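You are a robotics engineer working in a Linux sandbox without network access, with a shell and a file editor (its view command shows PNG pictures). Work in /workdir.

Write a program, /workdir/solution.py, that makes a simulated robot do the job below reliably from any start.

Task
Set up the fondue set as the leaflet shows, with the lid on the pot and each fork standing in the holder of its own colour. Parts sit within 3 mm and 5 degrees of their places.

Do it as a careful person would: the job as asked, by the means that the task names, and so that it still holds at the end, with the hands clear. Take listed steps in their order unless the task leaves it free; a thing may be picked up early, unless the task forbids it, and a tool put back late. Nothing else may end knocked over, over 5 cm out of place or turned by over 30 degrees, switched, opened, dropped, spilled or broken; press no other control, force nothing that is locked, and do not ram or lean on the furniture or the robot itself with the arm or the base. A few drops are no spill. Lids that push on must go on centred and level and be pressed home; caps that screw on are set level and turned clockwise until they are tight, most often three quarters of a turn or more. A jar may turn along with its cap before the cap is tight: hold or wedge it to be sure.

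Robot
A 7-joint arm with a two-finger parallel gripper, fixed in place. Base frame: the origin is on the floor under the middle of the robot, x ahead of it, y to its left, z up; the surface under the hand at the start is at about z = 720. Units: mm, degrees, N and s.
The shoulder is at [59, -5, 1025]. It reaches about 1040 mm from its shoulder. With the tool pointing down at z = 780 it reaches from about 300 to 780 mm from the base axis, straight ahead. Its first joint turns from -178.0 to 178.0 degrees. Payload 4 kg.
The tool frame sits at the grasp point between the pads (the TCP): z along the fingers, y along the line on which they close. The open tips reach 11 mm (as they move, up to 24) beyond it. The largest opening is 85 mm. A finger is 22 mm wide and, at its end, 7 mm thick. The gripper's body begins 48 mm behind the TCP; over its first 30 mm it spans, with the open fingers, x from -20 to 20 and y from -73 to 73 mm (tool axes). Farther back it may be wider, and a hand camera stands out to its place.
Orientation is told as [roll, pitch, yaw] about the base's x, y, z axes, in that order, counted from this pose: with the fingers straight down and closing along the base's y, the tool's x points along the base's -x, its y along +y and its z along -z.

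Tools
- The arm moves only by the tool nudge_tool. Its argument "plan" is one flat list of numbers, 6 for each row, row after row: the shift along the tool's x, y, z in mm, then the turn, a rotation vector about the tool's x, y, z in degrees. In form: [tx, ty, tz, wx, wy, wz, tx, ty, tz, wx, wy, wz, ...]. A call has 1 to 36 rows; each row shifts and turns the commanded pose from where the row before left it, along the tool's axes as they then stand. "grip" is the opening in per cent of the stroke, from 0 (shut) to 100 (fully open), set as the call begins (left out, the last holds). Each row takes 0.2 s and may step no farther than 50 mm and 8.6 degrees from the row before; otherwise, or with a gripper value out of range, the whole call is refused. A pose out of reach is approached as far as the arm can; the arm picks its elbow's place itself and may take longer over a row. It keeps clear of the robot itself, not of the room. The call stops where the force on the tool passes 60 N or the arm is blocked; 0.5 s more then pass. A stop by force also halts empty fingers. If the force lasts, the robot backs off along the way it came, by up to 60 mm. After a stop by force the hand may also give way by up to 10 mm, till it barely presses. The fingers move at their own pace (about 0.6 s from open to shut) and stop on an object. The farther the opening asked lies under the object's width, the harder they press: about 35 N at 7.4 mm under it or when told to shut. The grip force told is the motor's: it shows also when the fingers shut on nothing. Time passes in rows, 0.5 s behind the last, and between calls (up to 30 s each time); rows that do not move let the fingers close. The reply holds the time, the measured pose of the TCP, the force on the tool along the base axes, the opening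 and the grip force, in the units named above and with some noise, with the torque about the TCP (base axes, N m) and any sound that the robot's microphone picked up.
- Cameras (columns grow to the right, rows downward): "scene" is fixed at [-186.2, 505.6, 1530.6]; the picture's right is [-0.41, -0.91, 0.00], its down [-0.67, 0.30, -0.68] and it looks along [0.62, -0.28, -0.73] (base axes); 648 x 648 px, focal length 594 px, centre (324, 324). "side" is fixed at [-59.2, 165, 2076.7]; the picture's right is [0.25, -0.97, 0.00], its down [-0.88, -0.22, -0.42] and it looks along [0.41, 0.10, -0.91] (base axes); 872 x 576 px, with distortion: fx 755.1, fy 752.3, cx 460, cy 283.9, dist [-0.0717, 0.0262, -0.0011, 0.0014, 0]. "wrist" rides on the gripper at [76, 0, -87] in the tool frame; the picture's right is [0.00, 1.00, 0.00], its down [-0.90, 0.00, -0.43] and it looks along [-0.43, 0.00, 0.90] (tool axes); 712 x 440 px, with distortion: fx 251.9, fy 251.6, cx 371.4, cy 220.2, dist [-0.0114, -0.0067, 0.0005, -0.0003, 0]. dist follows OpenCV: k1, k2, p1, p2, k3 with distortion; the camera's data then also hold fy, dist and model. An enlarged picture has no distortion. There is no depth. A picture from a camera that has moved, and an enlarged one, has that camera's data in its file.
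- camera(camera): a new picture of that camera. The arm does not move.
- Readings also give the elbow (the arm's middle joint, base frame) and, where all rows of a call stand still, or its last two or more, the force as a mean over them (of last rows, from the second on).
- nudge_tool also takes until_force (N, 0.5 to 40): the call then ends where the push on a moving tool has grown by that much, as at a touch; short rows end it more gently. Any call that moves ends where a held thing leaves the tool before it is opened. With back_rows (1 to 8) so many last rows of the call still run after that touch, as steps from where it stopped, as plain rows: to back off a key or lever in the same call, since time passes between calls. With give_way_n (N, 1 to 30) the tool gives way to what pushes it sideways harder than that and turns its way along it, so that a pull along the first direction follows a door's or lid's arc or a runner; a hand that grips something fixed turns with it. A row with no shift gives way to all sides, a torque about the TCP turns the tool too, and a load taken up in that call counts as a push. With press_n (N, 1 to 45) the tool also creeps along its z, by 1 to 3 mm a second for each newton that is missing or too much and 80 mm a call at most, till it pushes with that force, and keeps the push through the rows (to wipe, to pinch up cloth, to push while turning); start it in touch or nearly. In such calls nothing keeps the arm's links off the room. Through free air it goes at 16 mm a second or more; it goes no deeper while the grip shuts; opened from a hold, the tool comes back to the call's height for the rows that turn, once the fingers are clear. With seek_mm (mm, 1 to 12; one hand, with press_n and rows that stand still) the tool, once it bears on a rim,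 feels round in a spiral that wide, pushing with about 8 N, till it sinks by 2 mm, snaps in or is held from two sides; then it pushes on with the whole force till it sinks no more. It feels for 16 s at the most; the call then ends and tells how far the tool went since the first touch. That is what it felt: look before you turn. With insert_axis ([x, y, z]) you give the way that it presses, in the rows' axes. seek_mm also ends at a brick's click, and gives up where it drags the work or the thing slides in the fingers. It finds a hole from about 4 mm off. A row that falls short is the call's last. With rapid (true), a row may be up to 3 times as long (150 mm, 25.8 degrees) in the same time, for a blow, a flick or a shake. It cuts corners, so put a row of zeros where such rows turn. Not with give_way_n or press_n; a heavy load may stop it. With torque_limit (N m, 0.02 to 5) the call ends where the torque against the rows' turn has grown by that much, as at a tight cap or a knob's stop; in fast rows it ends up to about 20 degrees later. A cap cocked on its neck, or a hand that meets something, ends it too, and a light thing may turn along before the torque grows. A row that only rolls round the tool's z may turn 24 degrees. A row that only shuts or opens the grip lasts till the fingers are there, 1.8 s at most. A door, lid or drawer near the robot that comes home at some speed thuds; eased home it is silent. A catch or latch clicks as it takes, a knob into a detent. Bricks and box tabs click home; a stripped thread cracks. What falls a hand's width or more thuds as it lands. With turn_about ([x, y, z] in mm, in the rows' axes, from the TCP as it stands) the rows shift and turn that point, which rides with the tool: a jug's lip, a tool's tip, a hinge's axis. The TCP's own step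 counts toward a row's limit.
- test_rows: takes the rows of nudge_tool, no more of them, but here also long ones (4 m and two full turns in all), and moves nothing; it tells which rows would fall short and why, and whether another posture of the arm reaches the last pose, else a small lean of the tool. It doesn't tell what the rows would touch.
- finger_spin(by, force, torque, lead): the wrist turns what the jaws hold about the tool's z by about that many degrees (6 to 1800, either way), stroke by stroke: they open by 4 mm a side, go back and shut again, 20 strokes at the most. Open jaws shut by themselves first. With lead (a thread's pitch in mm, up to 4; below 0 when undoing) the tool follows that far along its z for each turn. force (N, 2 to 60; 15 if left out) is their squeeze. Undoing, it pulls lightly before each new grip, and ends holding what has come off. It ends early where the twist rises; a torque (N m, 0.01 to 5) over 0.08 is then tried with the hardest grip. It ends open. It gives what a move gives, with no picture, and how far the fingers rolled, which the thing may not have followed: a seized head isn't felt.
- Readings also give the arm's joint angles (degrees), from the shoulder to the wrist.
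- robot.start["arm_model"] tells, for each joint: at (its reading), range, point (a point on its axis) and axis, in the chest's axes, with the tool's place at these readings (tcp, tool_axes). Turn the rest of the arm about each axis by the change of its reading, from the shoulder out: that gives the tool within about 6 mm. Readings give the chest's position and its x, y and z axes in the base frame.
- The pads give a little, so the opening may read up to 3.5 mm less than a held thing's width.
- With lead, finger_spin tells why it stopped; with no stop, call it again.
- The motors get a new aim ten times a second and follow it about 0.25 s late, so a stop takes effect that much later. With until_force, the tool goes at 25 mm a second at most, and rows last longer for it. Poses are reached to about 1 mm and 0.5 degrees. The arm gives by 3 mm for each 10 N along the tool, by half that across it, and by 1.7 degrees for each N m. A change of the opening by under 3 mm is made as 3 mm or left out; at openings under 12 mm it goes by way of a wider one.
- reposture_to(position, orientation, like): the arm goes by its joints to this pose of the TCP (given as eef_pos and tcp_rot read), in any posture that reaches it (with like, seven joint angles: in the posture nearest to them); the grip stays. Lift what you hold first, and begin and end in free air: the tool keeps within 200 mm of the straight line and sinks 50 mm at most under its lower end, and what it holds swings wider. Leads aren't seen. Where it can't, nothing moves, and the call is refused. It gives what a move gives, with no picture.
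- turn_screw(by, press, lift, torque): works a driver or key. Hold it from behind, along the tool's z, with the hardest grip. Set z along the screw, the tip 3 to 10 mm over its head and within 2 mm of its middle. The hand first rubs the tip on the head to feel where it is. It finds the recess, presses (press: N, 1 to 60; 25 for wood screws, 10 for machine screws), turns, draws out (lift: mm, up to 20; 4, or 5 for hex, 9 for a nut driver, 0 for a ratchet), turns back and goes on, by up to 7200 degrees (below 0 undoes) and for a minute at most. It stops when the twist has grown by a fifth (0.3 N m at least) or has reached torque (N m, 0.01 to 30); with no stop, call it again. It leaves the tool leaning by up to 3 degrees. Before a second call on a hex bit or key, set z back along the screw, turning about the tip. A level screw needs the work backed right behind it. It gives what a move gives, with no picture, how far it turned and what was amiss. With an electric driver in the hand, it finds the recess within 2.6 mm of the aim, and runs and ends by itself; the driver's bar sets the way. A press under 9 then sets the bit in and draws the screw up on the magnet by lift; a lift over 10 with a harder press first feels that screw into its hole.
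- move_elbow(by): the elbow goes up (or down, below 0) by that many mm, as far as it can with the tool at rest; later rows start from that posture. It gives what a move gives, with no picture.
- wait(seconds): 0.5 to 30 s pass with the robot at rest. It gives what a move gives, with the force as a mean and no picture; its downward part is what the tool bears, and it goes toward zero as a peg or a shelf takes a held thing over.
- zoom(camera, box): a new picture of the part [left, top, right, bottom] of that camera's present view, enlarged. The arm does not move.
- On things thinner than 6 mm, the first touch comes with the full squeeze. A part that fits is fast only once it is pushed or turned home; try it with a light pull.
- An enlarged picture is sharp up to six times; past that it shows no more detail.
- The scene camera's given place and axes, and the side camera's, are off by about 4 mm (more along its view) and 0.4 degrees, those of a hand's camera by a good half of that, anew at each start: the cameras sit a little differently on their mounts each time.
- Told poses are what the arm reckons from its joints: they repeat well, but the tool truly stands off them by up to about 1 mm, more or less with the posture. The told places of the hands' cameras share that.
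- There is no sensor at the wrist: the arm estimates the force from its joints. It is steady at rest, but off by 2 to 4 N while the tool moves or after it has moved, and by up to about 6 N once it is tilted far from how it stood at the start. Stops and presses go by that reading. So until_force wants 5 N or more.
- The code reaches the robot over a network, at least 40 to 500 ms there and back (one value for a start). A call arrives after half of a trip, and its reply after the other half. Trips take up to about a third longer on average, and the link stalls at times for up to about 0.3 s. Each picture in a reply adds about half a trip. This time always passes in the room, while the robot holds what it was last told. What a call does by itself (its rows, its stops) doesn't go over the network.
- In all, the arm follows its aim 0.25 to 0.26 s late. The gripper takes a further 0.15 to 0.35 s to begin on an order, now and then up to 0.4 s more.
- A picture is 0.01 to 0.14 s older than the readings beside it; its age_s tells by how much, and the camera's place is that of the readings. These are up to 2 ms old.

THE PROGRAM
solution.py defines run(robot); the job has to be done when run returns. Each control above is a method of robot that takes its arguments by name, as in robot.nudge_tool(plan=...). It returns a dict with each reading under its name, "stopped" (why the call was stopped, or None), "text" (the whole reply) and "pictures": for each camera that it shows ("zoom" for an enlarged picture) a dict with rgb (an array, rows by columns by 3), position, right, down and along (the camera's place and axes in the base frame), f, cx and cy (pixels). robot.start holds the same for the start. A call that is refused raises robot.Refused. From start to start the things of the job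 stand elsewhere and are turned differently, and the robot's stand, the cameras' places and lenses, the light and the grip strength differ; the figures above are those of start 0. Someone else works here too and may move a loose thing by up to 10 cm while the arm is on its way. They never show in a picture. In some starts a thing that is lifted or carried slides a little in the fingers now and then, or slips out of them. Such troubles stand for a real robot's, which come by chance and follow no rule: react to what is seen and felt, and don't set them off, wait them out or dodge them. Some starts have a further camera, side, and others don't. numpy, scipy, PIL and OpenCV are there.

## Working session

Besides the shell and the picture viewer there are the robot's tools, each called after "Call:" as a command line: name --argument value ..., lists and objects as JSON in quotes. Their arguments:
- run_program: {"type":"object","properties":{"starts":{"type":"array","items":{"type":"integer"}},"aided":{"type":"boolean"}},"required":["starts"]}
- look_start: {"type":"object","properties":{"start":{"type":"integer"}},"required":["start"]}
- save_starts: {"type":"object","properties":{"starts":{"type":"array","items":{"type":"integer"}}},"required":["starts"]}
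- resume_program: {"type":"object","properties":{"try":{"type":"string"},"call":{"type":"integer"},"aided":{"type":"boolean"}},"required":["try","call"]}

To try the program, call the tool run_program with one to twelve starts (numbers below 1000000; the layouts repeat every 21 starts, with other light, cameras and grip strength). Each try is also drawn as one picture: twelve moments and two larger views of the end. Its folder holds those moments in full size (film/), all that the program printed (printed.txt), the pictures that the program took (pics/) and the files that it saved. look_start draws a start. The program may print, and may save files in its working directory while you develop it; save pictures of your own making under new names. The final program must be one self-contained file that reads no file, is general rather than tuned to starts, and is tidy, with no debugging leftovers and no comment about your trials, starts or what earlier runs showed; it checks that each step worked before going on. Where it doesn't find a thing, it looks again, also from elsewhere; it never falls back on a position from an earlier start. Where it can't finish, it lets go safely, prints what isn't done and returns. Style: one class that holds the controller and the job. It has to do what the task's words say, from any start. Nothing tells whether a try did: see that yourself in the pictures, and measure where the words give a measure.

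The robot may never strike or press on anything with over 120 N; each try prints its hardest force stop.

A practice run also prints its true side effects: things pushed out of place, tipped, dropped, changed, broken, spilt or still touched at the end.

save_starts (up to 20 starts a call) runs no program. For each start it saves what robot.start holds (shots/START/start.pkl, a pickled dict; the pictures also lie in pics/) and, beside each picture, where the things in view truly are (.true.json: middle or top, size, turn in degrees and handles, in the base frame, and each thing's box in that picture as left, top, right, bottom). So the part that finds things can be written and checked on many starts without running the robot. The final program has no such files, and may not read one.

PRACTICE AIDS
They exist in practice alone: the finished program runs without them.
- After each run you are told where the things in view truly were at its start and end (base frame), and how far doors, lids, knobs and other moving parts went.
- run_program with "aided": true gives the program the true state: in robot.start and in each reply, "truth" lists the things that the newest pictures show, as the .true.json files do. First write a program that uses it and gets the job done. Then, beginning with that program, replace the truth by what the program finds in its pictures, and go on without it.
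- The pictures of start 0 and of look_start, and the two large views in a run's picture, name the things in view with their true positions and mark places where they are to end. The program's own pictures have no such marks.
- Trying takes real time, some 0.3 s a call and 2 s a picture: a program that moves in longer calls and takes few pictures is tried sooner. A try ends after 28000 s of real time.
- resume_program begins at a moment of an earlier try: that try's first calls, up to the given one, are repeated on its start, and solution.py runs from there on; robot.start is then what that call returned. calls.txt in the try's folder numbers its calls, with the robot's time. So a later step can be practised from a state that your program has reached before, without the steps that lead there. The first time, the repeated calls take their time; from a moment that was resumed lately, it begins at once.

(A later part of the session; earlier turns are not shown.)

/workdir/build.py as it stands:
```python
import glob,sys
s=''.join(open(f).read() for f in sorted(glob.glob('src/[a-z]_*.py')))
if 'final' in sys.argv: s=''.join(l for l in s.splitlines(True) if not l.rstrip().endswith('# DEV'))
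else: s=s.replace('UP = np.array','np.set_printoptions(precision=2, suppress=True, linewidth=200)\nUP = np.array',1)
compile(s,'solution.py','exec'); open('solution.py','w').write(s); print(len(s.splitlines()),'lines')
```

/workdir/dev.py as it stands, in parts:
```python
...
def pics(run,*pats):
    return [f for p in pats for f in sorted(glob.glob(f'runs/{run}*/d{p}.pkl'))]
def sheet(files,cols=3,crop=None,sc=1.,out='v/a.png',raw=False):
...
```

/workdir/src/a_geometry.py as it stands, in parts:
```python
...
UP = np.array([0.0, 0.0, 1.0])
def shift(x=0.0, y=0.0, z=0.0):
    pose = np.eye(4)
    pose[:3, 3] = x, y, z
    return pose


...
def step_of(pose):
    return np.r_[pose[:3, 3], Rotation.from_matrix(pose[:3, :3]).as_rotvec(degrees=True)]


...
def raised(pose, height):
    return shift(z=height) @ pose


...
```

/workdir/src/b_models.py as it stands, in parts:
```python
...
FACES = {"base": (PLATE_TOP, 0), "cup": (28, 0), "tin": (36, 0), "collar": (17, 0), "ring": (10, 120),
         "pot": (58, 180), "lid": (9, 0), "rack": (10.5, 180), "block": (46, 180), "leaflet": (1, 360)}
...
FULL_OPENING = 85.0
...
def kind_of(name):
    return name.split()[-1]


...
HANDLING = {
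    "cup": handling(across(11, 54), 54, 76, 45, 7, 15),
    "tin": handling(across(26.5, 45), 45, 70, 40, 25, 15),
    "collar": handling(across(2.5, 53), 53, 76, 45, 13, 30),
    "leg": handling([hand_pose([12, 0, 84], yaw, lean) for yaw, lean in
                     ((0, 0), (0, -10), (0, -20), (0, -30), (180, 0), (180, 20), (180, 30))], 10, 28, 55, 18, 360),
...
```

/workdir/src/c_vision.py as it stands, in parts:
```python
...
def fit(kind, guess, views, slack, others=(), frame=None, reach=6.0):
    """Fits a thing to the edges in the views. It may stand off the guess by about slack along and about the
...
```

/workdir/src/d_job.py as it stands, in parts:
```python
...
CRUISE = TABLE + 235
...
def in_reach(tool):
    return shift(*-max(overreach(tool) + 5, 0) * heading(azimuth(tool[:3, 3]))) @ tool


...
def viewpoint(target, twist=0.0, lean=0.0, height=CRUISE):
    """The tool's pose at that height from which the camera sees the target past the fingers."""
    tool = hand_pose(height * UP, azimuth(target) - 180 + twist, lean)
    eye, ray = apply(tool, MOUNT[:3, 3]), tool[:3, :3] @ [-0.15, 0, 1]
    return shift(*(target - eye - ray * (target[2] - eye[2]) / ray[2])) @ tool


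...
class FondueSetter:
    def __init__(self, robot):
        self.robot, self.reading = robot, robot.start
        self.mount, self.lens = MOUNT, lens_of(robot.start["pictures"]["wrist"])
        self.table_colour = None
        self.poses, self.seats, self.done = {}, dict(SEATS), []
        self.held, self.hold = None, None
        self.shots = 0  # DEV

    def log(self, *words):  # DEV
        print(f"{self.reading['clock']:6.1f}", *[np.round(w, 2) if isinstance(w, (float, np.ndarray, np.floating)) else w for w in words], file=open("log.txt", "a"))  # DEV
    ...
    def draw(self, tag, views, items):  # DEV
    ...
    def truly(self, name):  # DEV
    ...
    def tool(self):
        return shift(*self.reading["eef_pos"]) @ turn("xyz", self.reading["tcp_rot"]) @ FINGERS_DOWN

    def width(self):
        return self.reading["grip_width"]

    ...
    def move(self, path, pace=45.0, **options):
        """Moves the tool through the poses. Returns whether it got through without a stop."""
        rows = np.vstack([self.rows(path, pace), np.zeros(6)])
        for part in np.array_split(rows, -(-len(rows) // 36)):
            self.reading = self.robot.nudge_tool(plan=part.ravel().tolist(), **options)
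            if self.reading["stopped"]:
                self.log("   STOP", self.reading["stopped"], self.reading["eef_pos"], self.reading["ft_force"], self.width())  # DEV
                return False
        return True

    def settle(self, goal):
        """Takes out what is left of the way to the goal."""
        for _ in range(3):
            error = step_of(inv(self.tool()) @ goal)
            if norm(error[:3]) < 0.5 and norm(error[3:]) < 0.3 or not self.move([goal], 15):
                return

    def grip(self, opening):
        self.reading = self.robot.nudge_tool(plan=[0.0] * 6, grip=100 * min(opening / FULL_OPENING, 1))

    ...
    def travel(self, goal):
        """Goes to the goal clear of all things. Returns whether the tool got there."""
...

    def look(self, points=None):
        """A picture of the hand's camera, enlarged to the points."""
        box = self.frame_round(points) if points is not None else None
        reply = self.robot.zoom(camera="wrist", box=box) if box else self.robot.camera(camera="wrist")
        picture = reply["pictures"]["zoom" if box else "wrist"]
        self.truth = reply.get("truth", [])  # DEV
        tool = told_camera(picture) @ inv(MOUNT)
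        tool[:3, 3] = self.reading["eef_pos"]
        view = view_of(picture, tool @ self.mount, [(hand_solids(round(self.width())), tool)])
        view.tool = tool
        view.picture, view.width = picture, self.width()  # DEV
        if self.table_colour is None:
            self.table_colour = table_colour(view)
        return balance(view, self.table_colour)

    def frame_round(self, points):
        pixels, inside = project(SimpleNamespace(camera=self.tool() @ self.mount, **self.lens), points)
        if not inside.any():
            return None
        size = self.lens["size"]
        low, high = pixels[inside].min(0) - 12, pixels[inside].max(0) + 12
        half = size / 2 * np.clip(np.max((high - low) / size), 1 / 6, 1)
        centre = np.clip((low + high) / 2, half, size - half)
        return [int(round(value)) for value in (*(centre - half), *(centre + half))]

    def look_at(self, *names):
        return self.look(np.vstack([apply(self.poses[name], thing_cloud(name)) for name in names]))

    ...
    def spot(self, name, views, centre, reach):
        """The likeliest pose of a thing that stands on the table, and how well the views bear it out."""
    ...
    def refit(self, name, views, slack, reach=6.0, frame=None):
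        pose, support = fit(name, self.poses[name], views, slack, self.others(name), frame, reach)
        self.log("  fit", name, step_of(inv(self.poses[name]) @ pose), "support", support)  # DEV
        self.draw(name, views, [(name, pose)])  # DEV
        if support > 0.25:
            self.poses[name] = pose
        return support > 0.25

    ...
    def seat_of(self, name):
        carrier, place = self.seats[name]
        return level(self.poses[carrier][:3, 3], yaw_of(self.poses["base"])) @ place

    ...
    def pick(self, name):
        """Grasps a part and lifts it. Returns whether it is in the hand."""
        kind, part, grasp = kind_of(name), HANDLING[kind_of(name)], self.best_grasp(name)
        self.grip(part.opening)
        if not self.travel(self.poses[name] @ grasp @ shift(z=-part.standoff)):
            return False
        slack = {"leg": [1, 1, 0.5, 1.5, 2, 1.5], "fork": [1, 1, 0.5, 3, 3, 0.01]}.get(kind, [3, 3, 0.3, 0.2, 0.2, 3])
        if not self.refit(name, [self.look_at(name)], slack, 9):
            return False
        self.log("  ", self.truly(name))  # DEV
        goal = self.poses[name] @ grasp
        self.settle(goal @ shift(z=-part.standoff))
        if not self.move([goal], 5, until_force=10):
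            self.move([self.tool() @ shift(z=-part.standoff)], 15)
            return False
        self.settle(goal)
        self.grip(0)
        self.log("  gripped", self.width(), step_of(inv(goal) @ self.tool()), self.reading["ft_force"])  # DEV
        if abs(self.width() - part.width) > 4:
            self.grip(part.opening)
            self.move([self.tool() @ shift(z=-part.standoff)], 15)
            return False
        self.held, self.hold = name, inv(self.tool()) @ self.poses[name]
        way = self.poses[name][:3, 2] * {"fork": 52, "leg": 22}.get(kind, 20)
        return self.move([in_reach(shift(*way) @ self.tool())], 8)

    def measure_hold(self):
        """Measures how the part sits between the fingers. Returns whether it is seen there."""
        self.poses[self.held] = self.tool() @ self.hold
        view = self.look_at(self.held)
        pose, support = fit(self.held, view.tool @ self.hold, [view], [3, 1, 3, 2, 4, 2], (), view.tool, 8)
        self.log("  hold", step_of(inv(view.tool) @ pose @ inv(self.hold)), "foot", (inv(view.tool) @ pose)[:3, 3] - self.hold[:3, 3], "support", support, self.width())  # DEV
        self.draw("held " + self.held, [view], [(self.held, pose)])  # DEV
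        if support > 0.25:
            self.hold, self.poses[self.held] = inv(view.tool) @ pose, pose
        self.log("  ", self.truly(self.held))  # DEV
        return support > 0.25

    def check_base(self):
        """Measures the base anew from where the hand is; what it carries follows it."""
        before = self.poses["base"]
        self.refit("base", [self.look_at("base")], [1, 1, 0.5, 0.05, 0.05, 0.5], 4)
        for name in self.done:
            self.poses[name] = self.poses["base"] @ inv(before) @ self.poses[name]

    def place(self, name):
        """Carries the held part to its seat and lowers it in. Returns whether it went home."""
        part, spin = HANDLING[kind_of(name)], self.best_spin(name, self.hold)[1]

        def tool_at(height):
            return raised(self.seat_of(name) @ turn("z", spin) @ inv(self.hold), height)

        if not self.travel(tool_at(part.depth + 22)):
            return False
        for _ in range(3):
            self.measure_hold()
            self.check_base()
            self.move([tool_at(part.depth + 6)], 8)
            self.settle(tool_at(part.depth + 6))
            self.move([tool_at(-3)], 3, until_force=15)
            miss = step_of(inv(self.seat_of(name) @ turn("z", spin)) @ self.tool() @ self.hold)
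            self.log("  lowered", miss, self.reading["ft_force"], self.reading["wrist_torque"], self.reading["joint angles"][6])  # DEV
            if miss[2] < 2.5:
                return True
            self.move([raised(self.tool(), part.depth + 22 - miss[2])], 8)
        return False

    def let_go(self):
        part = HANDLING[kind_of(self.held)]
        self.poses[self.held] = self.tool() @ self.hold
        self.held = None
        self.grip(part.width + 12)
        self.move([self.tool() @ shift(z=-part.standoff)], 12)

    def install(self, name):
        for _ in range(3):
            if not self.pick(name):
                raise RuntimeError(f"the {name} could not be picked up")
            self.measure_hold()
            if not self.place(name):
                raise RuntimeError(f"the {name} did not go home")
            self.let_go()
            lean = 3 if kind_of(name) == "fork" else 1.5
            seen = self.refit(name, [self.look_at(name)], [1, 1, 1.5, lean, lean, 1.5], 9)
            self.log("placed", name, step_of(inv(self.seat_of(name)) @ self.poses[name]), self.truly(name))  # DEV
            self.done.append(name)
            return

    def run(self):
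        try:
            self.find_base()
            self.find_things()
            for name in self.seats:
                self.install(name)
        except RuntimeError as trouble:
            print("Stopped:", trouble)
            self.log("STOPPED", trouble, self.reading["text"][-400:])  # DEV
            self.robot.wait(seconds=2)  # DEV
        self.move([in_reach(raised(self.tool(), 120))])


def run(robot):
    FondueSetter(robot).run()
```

```bash
cd /workdir; f(){ tail -$2 runs/012_start$1/log.txt | cut -c1-${3:-190} | sed 's/  */ /g'; echo; }; f 1 5; f 2 24; f 3 5; f 4 10 420; f 5 24; grep -h 'STOP \|SHORT\|route' runs/012_start*/log.txt | cut -c1-200
```

```text
joint angles: [33.0, 28.0, -5.9, 124.5, 5.6, 27.6, 2.0]
elbow: [228.0, 103.1, 1396.0]
joints allow a turn about the tool's z of: [250.0, -240.0]
chest position: [0.2, -0.0, 1024.8]
chest axes: [[1.0, 0.0, 0.0], [0.0, 1.0, 0.0], [0.0, 0.0, 1.0]]

 244.1 fit base [ 0.84 -1.08 -0.55 0.05 -0.01 -0.23] support 0.73
 249.2 STOP stopped in row 9: the force on the tool changed by as much as was asked; the commanded pose now lies on the row's line, as far along as the tool got [513.8, 323.5, 824.5] [0.4
 249.2 lowered [ 6.76 -0.77 12. -0.09 -0.52 0.11] [0.4, 0.7, 0.3] [-0.12, 0.09, 0.1] -82.5
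 250.8 hold [-2.53 -0.22 -2.84 -0.25 4.79 1.18] foot [ 4.21 0.65 -4.94] support 0.62 9.9
 250.8 TRUE-mine [ 0.5 -4.4 0.6] tilt 10/4.3
 250.8 fit base [-0.14 0.11 0.5 0.06 0. -0.02] support 0.75
 258.1 STOP stopped in row 9: the force on the tool changed by as much as was asked; the commanded pose now lies on the row's line, as far along as the tool got [514.6, 321.3, 822.6] [-1.
 258.1 lowered [ 6.1 -1.19 12.93 -0.22 -0.53 -0.08] [-1.4, -0.4, -2.0] [0.03, -0.15, -0.01] -76.4
 259.6 hold [-2.85 0.05 -0.92 -0.22 7.27 -0.55] foot [ 6.66 0.04 -4.82] support 0.62 9.9
 259.6 TRUE-mine [ 0.9 -3.6 0.6] tilt 12/6.7
 259.6 fit base [ 0.14 -0.36 -0.22 0.02 0. -0.06] support 0.73
 266.7 STOP stopped in row 8: the force on the tool changed by as much as was asked; the commanded pose now lies on the row's line, as far along as the tool got [514.3, 317.7, 820.9] [-0.
 266.7 lowered [ 5.31 -0.01 13.3 -0.25 -0.46 -0.09] [-0.6, -1.6, -1.3] [0.18, -0.04, 0.05] -69.0
 268.3 STOPPED the second leg did not go home f_pos: [514.7, 318.0, 847.9]
tcp_rot: [-0.3, -20.0, 107.2]
ft_force: [-0.8, -0.6, -1.3]
wrist_torque: [0.0, -0.1, 0.05]
grip_width: 9.9
grasp_force: 37.0
joint angles: [34.0, 43.1, 17.0, 86.5, -38.7, 56.5, -71.1]
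elbow: [303.0, 157.0, 1331.0]
joints allow a turn about the tool's z of: [120.0, -320.0]
chest position: [0.0, 0.2, 1024.7]
chest axes: [[1.0, 0.0, 0.0], [0.0, 1.0, 0.0], [0.0, 0.0, 1.0]]

joint angles: [31.3, 28.7, -5.0, 123.3, 5.6, 28.1, -11.2]
elbow: [235.1, 100.0, 1394.0]
joints allow a turn about the tool's z of: [240.0, -250.0]
chest position: [0.1, 0.1, 1024.6]
chest axes: [[1.0, 0.0, 0.0], [0.0, 1.0, 0.0], [0.0, 0.0, 1.0]]

 139.5 STOP stopped in row 5: the held thing left the tool; the commanded pose is now the measured one [441.1, 249.7, 848.6] [0.1, -1.8, -0.8] 30.4
 139.5 STOPPED the tin did not go home : [0.26, 0.02, -0.05]
grip_width: 30.4
grasp_force: 1.6
joint angles: [34.4, 33.1, 1.6, 101.0, -0.7, 45.8, -12.8]
elbow: [252.7, 125.9, 1376.9]
joints allow a turn about the tool's z of: [220.0, -240.0]
chest position: [-0.1, 0.0, 1024.9]
chest axes: [[1.0, 0.0, 0.0001], [0.0, 1.0, 0.0], [-0.0001, 0.0, 1.0]]
stopped in row 5: the held thing left the tool; the commanded pose is now the measured one

 307.8 fit base [-0.87 0.48 -0.57 -0.06 -0.03 -0.04] support 0.71
 314.4 STOP stopped in row 6: the force on the tool changed by as much as was asked; the commanded pose now lies on the row's line, as far along as the tool got [496.9, 149.1, 828.9] [-0.
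 314.4 lowered [-0.11 0.17 16.63 -0.27 0.03 -0.12] [-0.9, 1.7, -0.9] [-0.21, 0.13, -0.07] 30.7
 315.9 hold [ 0.19 0.06 -0.79 0.01 -1.41 -0.51] foot [-1.82 -0.14 -0.25] support 0.7 10.1
 315.9 TRUE-mine [-0.2 2.7 0.5] tilt 2/1.8
 315.9 fit base [ 0.19 0.07 0.36 -0.05 -0.03 -0. ] support 0.72
 323.5 STOP stopped in row 7: the force on the tool changed by as much as was asked; the commanded pose now lies on the row's line, as far along as the tool got [496.0, 148.6, 828.3] [0.4
 323.5 lowered [ 0.68 0.39 16.43 0.16 0.02 -0.13] [0.4, 1.8, -1.0] [-0.38, 0.41, 0.04] 30.2
 325.0 hold [-0.43 -0.07 0.5 0.16 0.31 0.49] foot [ 0.01 -0.11 0.39] support 0.69 10.1
 325.0 TRUE-mine [-0.5 2.8 1. ] tilt 4/0.3
 325.0 fit base [ 0.23 0.51 0.24 -0.04 -0.02 0.02] support 0.74
 332.4 STOP stopped in row 6: the force on the tool changed by as much as was asked; the commanded pose now lies on the row's line, as far along as the tool got [497.8, 149.5, 828.3] [-0.
 332.4 lowered [-0.24 0.64 15.75 0.16 0.03 0.15] [-0.8, 2.1, -0.9] [-0.29, -0.02, -0.06] 30.2
 334.1 STOPPED the third leg did not go home _pos: [497.5, 149.6, 852.4]
tcp_rot: [0.0, -6.8, -135.1]
ft_force: [-1.1, 0.2, -3.1]
wrist_torque: [-0.14, -0.07, -0.02]
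grip_width: 10.1
grasp_force: 37.6
joint angles: [28.4, 37.3, 12.3, 92.9, -5.2, 56.7, 29.8]
elbow: [288.0, 117.2, 1358.8]
joints allow a turn about the tool's z of: [250.0, -200.0]
chest position: [0.1, 0.1, 1024.8]
chest axes: [[1.0, 0.0, 0.0], [0.0, 1.0, 0.0], [0.0, 0.0, 1.0]]

 249.2    STOP stopped in row 9: the force on the tool changed by as much as was asked; the commanded pose now lies on the row's line, as far along as the tool got [513.8, 323.5, 824.5] [0.4, 0.7, 0.3
 258.1    STOP stopped in row 9: the force on the tool changed by as much as was asked; the commanded pose now lies on the row's line, as far along as the tool got [514.6, 321.3, 822.6] [-1.4, -0.4, -
 266.7    STOP stopped in row 8: the force on the tool changed by as much as was asked; the commanded pose now lies on the row's line, as far along as the tool got [514.3, 317.7, 820.9] [-0.6, -1.6, -
 139.5    STOP stopped in row 5: the held thing left the tool; the commanded pose is now the measured one [441.1, 249.7, 848.6] [0.1, -1.8, -0.8] 30.4
 314.4    STOP stopped in row 6: the force on the tool changed by as much as was asked; the commanded pose now lies on the row's line, as far along as the tool got [496.9, 149.1, 828.9] [-0.9, 1.7, -0
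 323.5    STOP stopped in row 7: the force on the tool changed by as much as was asked; the commanded pose now lies on the row's line, as far along as the tool got [496.0, 148.6, 828.3] [0.4, 1.8, -1.
 332.4    STOP stopped in row 6: the force on the tool changed by as much as was asked; the commanded pose now lies on the row's line, as far along as the tool got [497.8, 149.5, 828.3] [-0.8, 2.1, -0
```

```bash
cd /workdir && f(){ grep -E '^ *[0-9]+\.[0-9] ' runs/012_start$1/log.txt | tail -$2 | head -${3:-99} | cut -c1-150 | sed 's/  */ /g'; echo; }; f 1 4; f 2 31 13; f 3 4; f 4 8; f 5 29 11; tail -8 runs/012_start4/calls.txt | cut -c1-200;  grep -h ' hold ' runs/012_start*/log.txt | awk '{print}' | grep -v -E 'hold \[ ?-?[01]\.[0-9 ]+ -?[01]\.[0-9 ]+ -?[01]\.' | wc -l
```

```text
 106.2 placed cup [ 0.04 0.98 0.41 0.5 -0.31 105.19] TRUE-mine [-0. 0.8 -0.5] tilt 0/0.5
 106.2 grasp tin rating 24.89 -5.1 twist 6.95 lean 0.17
 115.1 fit tin [-11.24 0.98 -0.01 0.02 -0.01 -0. ] support 0.14
 115.1 STOPPED the tin could not be picked up 1

 198.9 gripped 9.9 [ 0.34 0.52 -0.65 0.31 -0.21 -0.23] [-0.2, 0.0, 1.1]
 200.3 hold [-1.51 1.34 1.55 0.8 1.32 0.03] foot [0.35 0.23 0.92] support 0.67 9.9
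 200.3 TRUE-mine [-1.7 -1.6 2.7] tilt 4/5.3
 204.5 hold [-0.49 -0. 0.55 -0.09 0.25 -0.25] foot [-0.13 0.01 0.43] support 0.72 9.9
 204.5 TRUE-mine [-2.6 -0.4 2.5] tilt 1/0.4
 204.5 fit base [-1.11 1.46 0.7 -0.01 -0.05 0.17] support 0.75
 211.8 lowered [ 0.82 -0.54 -2.12 -0.3 -0.33 0.02] [1.8, -0.4, 3.5] [-0.09, 0.08, 0.12] 123.9
 214.6 fit first leg [ 0.31 0.16 -0.25 0.35 2.96 -0.2 ] support 0.77
 214.6 placed first leg [ 1.13 -0.38 -2.37 0.05 2.63 -0.19] TRUE-mine [-3. -0.4 2.7] tilt 2/2.6
 214.6 grasp second leg rating -0.22 21.42 twist 174.56 lean 6.07
 221.1 fit second leg [ 0.23 0.65 0.15 -0.23 0.54 -0.04] support 0.73
 221.1 TRUE-mine [-1.1 -1.8 2. ] tilt 4/4.5
 231.7 gripped 9.9 [-0.05 0.18 0.03 -0.28 -0.17 -0.2 ] [0.6, -0.5, 0.4]

 109.6 placed cup [ -0.01 0.43 0.91 -0.17 0.53 150.16] TRUE-mine [-0.1 -0.4 -0.8] tilt 0/0.4
 109.6 grasp tin rating 24.88 -5.05 twist -5.6 lean 0.28
 118.0 fit tin [ 1.03 -2.12 -0.04 0.01 0.01 0. ] support 0.04
 118.0 STOPPED the tin could not be picked up 0

 116.5 grasp tin rating 24.88 -5.06 twist -2.79 lean 0.38
 126.0 fit tin [ 0.47 0.04 0.23 0.05 0.19 -0.02] support 0.77
 126.0 TRUE-mine [-0.2 -0.4 -0.5] tilt 0/0.2
 134.8 gripped 44.9 [ 0.34 0.32 -0.34 0.01 0.15 -0.22] [-0.2, -0.2, 0.5]
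 136.4 hold [-0.14 0.24 0.12 -0.08 -0.24 -0.01] foot [-0.34 0.31 0.11] support 0.75 44.9
 136.4 TRUE-mine [-0.4 -0.5 -0.3] tilt 0/0.2
 139.5 STOP stopped in row 5: the held thing left the tool; the commanded pose is now the measured one [441.1, 249.7, 848.6] [0.1, -1.8, -0.8] 30.4
 139.5 STOPPED the tin did not go home : [0.26, 0.02, -0.05]

 255.9 TRUE-mine [-2.2 -0.1 1.8] tilt 5/5.7
 260.4 hold [-0.01 0.02 0.05 -0.09 -0.01 -0.92] foot [-0.03 -0.28 0.05] support 0.63 10.1
 260.4 TRUE-mine [-1.6 -0.5 2.5] tilt 2/0.2
 260.4 fit base [ 1.34 0.09 -0.42 0.08 0.05 0.1 ] support 0.71
 268.9 lowered [ 1.2 0.13 -1.95 -0.12 -0.17 -0.06] [2.8, 4.8, 2.5] [-0.13, 0.18, 0.0] -72.1
 273.0 fit second leg [ 0.98 0.15 -1.12 0.04 3.21 0.14] support 0.73
 273.0 placed second leg [ 2.19 0.27 -3.06 -0.08 3.04 0.07] TRUE-mine [-1.1 -1.5 3.7] tilt 2/3.0
 273.0 grasp third leg rating 11.86 22.24 twist 179.89 lean 5.54
 286.6 fit third leg [-0.6 0.25 -0.24 0.1 0.12 -0.15] support 0.74
 286.6 TRUE-mine [-2.1 1. 1.9] tilt 5/4.6
 298.1 gripped 10.1 [-0.01 -0.08 -0.06 0.08 0.22 0.38] [-1.0, 0.8, -2.0]

58 130.1 s nudge_tool
59 132.7 s nudge_tool
60 134.8 s nudge_tool
61 136.4 s nudge_tool
62 136.7 s zoom
63 139.5 s nudge_tool
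64 142.2 s wait
65 143.8 s nudge_tool
11
```

```bash
cd /workdir && f(){ grep -E '^ *[0-9]+\.[0-9] ' runs/012_start$1/log.txt | awk -v a=$2 -v b=$3 '$1>=a && $1<=b' | cut -c1-150 | sed 's/  */ /g'; echo; }; f 2 231 245; f 5 298 308; for s in 1 2 3 4 5 6; do grep -H ' hold ' runs/012_start$s/log.txt | grep -v -E 'hold \[ ?-?[01]\.[0-9 ]+ -?[01]\.[0-9 ]+ -?[01]\.'| cut -c15-150 | sed 's/  */ /g'; done; python3 -c "
from dev import *
sheet(pics('012_start2','*second_leg')[:4]+pics('012_start5','*third_leg')[:4],4,(176,536))"
```

```text
 231.7 gripped 9.9 [-0.05 0.18 0.03 -0.28 -0.17 -0.2 ] [0.6, -0.5, 0.4]
 233.1 hold [-1.18 1.07 0.7 0.23 1.13 -0.57] foot [0.4 0.48 0.15] support 0.69 9.9
 233.1 TRUE-mine [-1.6 -2. 1.9] tilt 5/5.6
 244.1 hold [ 0.03 -0.05 -0.62 -0.02 -3.82 0.43] foot [-5.41 0.15 1.01] support 0.62 9.9
 244.1 TRUE-mine [-0.2 -3.3 2.1] tilt 1/3.5
 244.1 fit base [ 0.84 -1.08 -0.55 0.05 -0.01 -0.23] support 0.73

 298.1 gripped 10.1 [-0.01 -0.08 -0.06 0.08 0.22 0.38] [-1.0, 0.8, -2.0]
 299.6 hold [-1.16 -0.47 0.96 -0.31 1.07 0.68] foot [0.34 0.28 0.45] support 0.7 10.1
 299.6 TRUE-mine [-2.1 0.1 2. ] tilt 5/5.7
 307.8 hold [ 0.53 0.12 -0.87 -0. -2.92 -0.68] foot [-3.65 -0.17 0.37] support 0.68 10.1
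 307.8 TRUE-mine [0.2 1.8 2. ] tilt 1/3.0
 307.8 fit base [-0.87 0.48 -0.57 -0.06 -0.03 -0.04] support 0.71

2/log.txt: 160.2 hold [ 1.6 0.66 -2.44 0.07 1.43 -0.01] foot [ 2.17 0.63 -2.44] support 0.71 53.1
2/log.txt: 250.8 hold [-2.53 -0.22 -2.84 -0.25 4.79 1.18] foot [ 4.21 0.65 -4.94] support 0.62 9.9
2/log.txt: 259.6 hold [-2.85 0.05 -0.92 -0.22 7.27 -0.55] foot [ 6.66 0.04 -4.82] support 0.62 9.9
6/log.txt: 193.1 hold [-1.71 0.49 2.04 0.44 1.23 -0.09] foot [ 0.09 -0.18 1.75] support 0.65 9.9
6/log.txt: 222.4 hold [-2.27 0.16 2.2 0.19 1.28 -0.25] foot [-0.4 -0.18 1.91] support 0.67 9.9
6/log.txt: 402.0 hold [-3.52 -0.26 3.61 0.03 1.85 0.01] foot [ 1.42 -0.34 3.54] support 0.69 12.9
6/log.txt: 443.4 hold [-2.38 -0.36 2.87 -0.19 1.34 0. ] foot [1.15 0.15 2.84] support 0.67 12.9
6/log.txt: 481.2 hold [-2.59 -0.48 2.57 -0.05 1.28 0.01] foot [ 0.81 -0.35 2.52] support 0.7 12.9
6/log.txt: 519.6 hold [-2.25 0.72 2.01 0.12 0.94 0. ] foot [0.24 0.39 2. ] support 0.55 12.9
6/log.txt: 527.9 hold [-2.23 -0.05 2.19 -0.14 1.93 0.02] foot [2.96 0.34 2.11] support 0.68 12.9
6/log.txt: 560.1 hold [-2.42 -0.08 1.95 0.01 0.95 0. ] foot [ 0.09 -0.12 1.93] support 0.7 12.9
```

View /workdir/v/a.png

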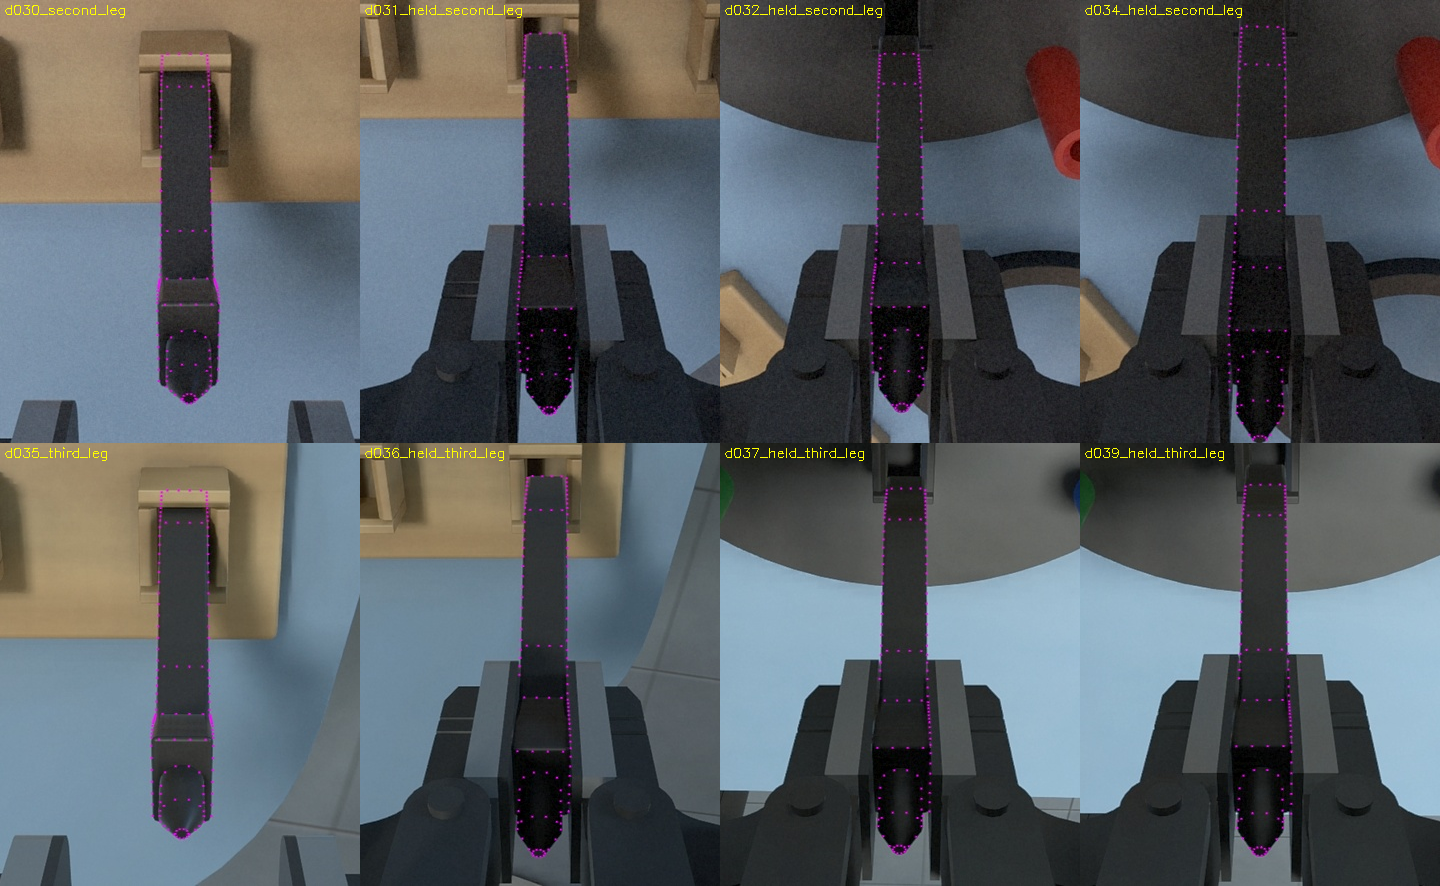

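```bash
cd /workdir && python3 - <<'E'
s=open('src/d_job.py').read()
s=s.replace('''        self.truth = reply.get("truth", [])  # DEV
''','''        self.truth = reply.get("truth", [])  # DEV
        for t in self.truth:  # DEV
            old = self.known.setdefault(t["name"], [])  # DEV
            if all(norm(np.subtract(t["centre"], c)) > 3 for c in old):  # DEV
                if len(old) >= (3 if "leg" in t["name"] else 1) and not (self.job and t["name"].endswith(kind_of(self.job)) and ("fork" not in self.job or t["name"].split()[0] == self.job.split()[0]) and self.touched):  # DEV
                    self.log("   MOVED", t["name"], old[-1], "->", t["centre"], "tilt", t["tilt"], "tcp", self.reading["eef_pos"])  # DEV
                old.append(t["centre"])  # DEV
''')
s=s.replace('''        self.shots = 0  # DEV
''','''        self.shots, self.known, self.job, self.touched = 0, {}, None, False  # DEV
''')
s=s.replace('''            if norm(error[:3]) < 0.5 and''','''            self.log("      settle", error) if 0 else 0  # DEV
            self.errors.append(error)  # DEV
            if norm(error[:3]) < 0.5 and''')
s=s.replace('''        """Takes out what is left of the way to the goal."""
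''','''        """Takes out what is left of the way to the goal."""
        self.errors = []  # DEV
        self.settles = getattr(self, "settles", []) + [self.errors]  # DEV
        pickle.dump(self.settles, open("settles.pkl", "wb"))  # DEV
''')
s=s.replace('''self.log("   STOP", self.reading["stopped"],''','''self.log("   STOP", self.reading["stopped"][:52],''')
s=s.replace(', self.reading["text"][-400:])',')')
s=s.replace('''    def look(self, points=None):
        """A picture of the hand's camera, enlarged to the points."""
        box = self.frame_round(points) if''','''    def look(self, points=None):
        """A picture of the hand's camera, enlarged to the points."""
        box = self.frame_round(points) if''')
s=s.replace("pixels[inside].min(0) - 12, pixels[inside].max(0) + 12","pixels[inside].min(0) - 18, pixels[inside].max(0) + 18")
a=s.index('    def measure_hold'); b=s.index('    def check_base')
s=s[:a]+'''    def measure_hold(self):
        """Measures how the part sits between the fingers. Returns whether it is seen there."""
        self.poses[self.held] = self.tool() @ self.hold
        view = self.look_at(self.held)
        guess = view.tool @ self.hold
        firm = fit(self.held, guess, [view], [0.2, 0.6, 0.2, 0.8, 0.3, 0.6], (), view.tool, 3.5)
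        slid = fit(self.held, guess, [view], [3, 1, 4, 2, 5, 2], (), view.tool, 14)
        pose, support = slid if slid[1] > firm[1] + 0.04 else firm
        self.log("  hold", "SLID" if pose is slid[0] else "firm", step_of(inv(view.tool) @ pose @ inv(self.hold)), "foot", (inv(view.tool) @ pose)[:3, 3] - self.hold[:3, 3], "support", firm[1], slid[1], self.width())  # DEV
        self.draw("held " + self.held, [view], [(self.held, pose), ])  # DEV
        if support > 0.25:
            self.hold, self.poses[self.held] = inv(view.tool) @ pose, pose
        self.log("  ", self.truly(self.held))  # DEV
        return support > 0.25

'''+s[b:]
s=s.replace('''        if not self.travel(tool_at(part.depth + 22)):
            return False
        for _ in range(3):
            self.measure_hold()
            self.check_base()
''','''        aside = shift(*self.seat_of(name)[:3, 0] * 45 + 30 * UP) if kind_of(name) == "leg" else np.eye(4)
        for _ in range(3):
            if not self.travel(aside @ tool_at(part.depth + 22)):
                return False
            self.measure_hold()
            self.move([tool_at(part.depth + 22)], 20)
            self.check_base()
''')
s=s.replace('''            self.move([raised(self.tool(), part.depth + 22 - miss[2])], 8)
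''','''            self.move([raised(self.tool(), part.depth + 22 - miss[2])], 8)
''')
a=s.index('    def install'); b=s.index('    def run(self)')
s=s[:a]+'''    def find_again(self, name, place):
        if name not in FACES:
            raise RuntimeError(f"the {name} is lost")
        self.poses.pop(name)
        self.grip(FULL_OPENING)
        views = []
        for side in (-70, 70):
            self.travel(in_reach(viewpoint(place, 0, 15, CRUISE + 90) @ shift(y=side)))
            views.append(self.look(place + 170 * np.array([[-1, -1, 0], [1, -1, 0], [1, 1, 0], [-1, 1, 0], [0, 0, 0]])))
        score, pose = self.spot(name, views, place, 200)
        self.draw("again", views, [(name, pose)] if pose is not None else [])  # DEV
        if score < 0.35:
            raise RuntimeError(f"the {name} is lost")
        self.poses[name] = pose

    def install(self, name):
        self.job, self.touched = name, False  # DEV
        for _ in range(4):
            place = self.poses[name][:3, 3]
            if not (self.pick(name) and self.measure_hold() and self.place(name)):
                if self.held and self.width() > HANDLING[kind_of(name)].width - 4 and self.reading["grasp_force"] > 10:
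                    raise RuntimeError(f"the {name} did not go home")
                self.log("LOST", name, "held" if self.held else "before the grasp")  # DEV
                self.held, self.touched = None, False
                self.find_again(name, place)
                continue
            self.let_go()
            lean = 3 if kind_of(name) == "fork" else 1.5
            seen = self.refit(name, [self.look_at(name)], [1, 1, 1.5, lean, lean, 1.5], 9)
            self.log("placed", name, step_of(inv(self.seat_of(name)) @ self.poses[name]), self.truly(name))  # DEV
            self.done.append(name)
            return

'''+s[b:]
s=s.replace('''        self.held, self.hold = name, inv(self.tool()) @ self.poses[name]
''','''        self.held, self.hold = name, inv(self.tool()) @ self.poses[name]
        self.touched = True  # DEV
''')
s=s.replace('''self.move([tool_at(-3)], 3, until_force=15)''','''self.move([tool_at(-3)], 3, until_force=15 if kind_of(name) in ("ring", "pot") else 10)''')
open('src/d_job.py','w').write(s)
E
python3 build.py; cat > ev.sh <<'E'
#!/bin/bash
# notable events of a run
for d in $(ls -d runs/$1*); do echo "== $d $(grep -c ' placed ' $d/log.txt) placed"; grep -E "${2:-MOVED|SLID|LOST|STOP|SHORT|route}" $d/log.txt | cut -c1-${3:-170} | sed 's/  */ /g'; done
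E
chmod +x ev.sh
```

```text
1232 lines
```

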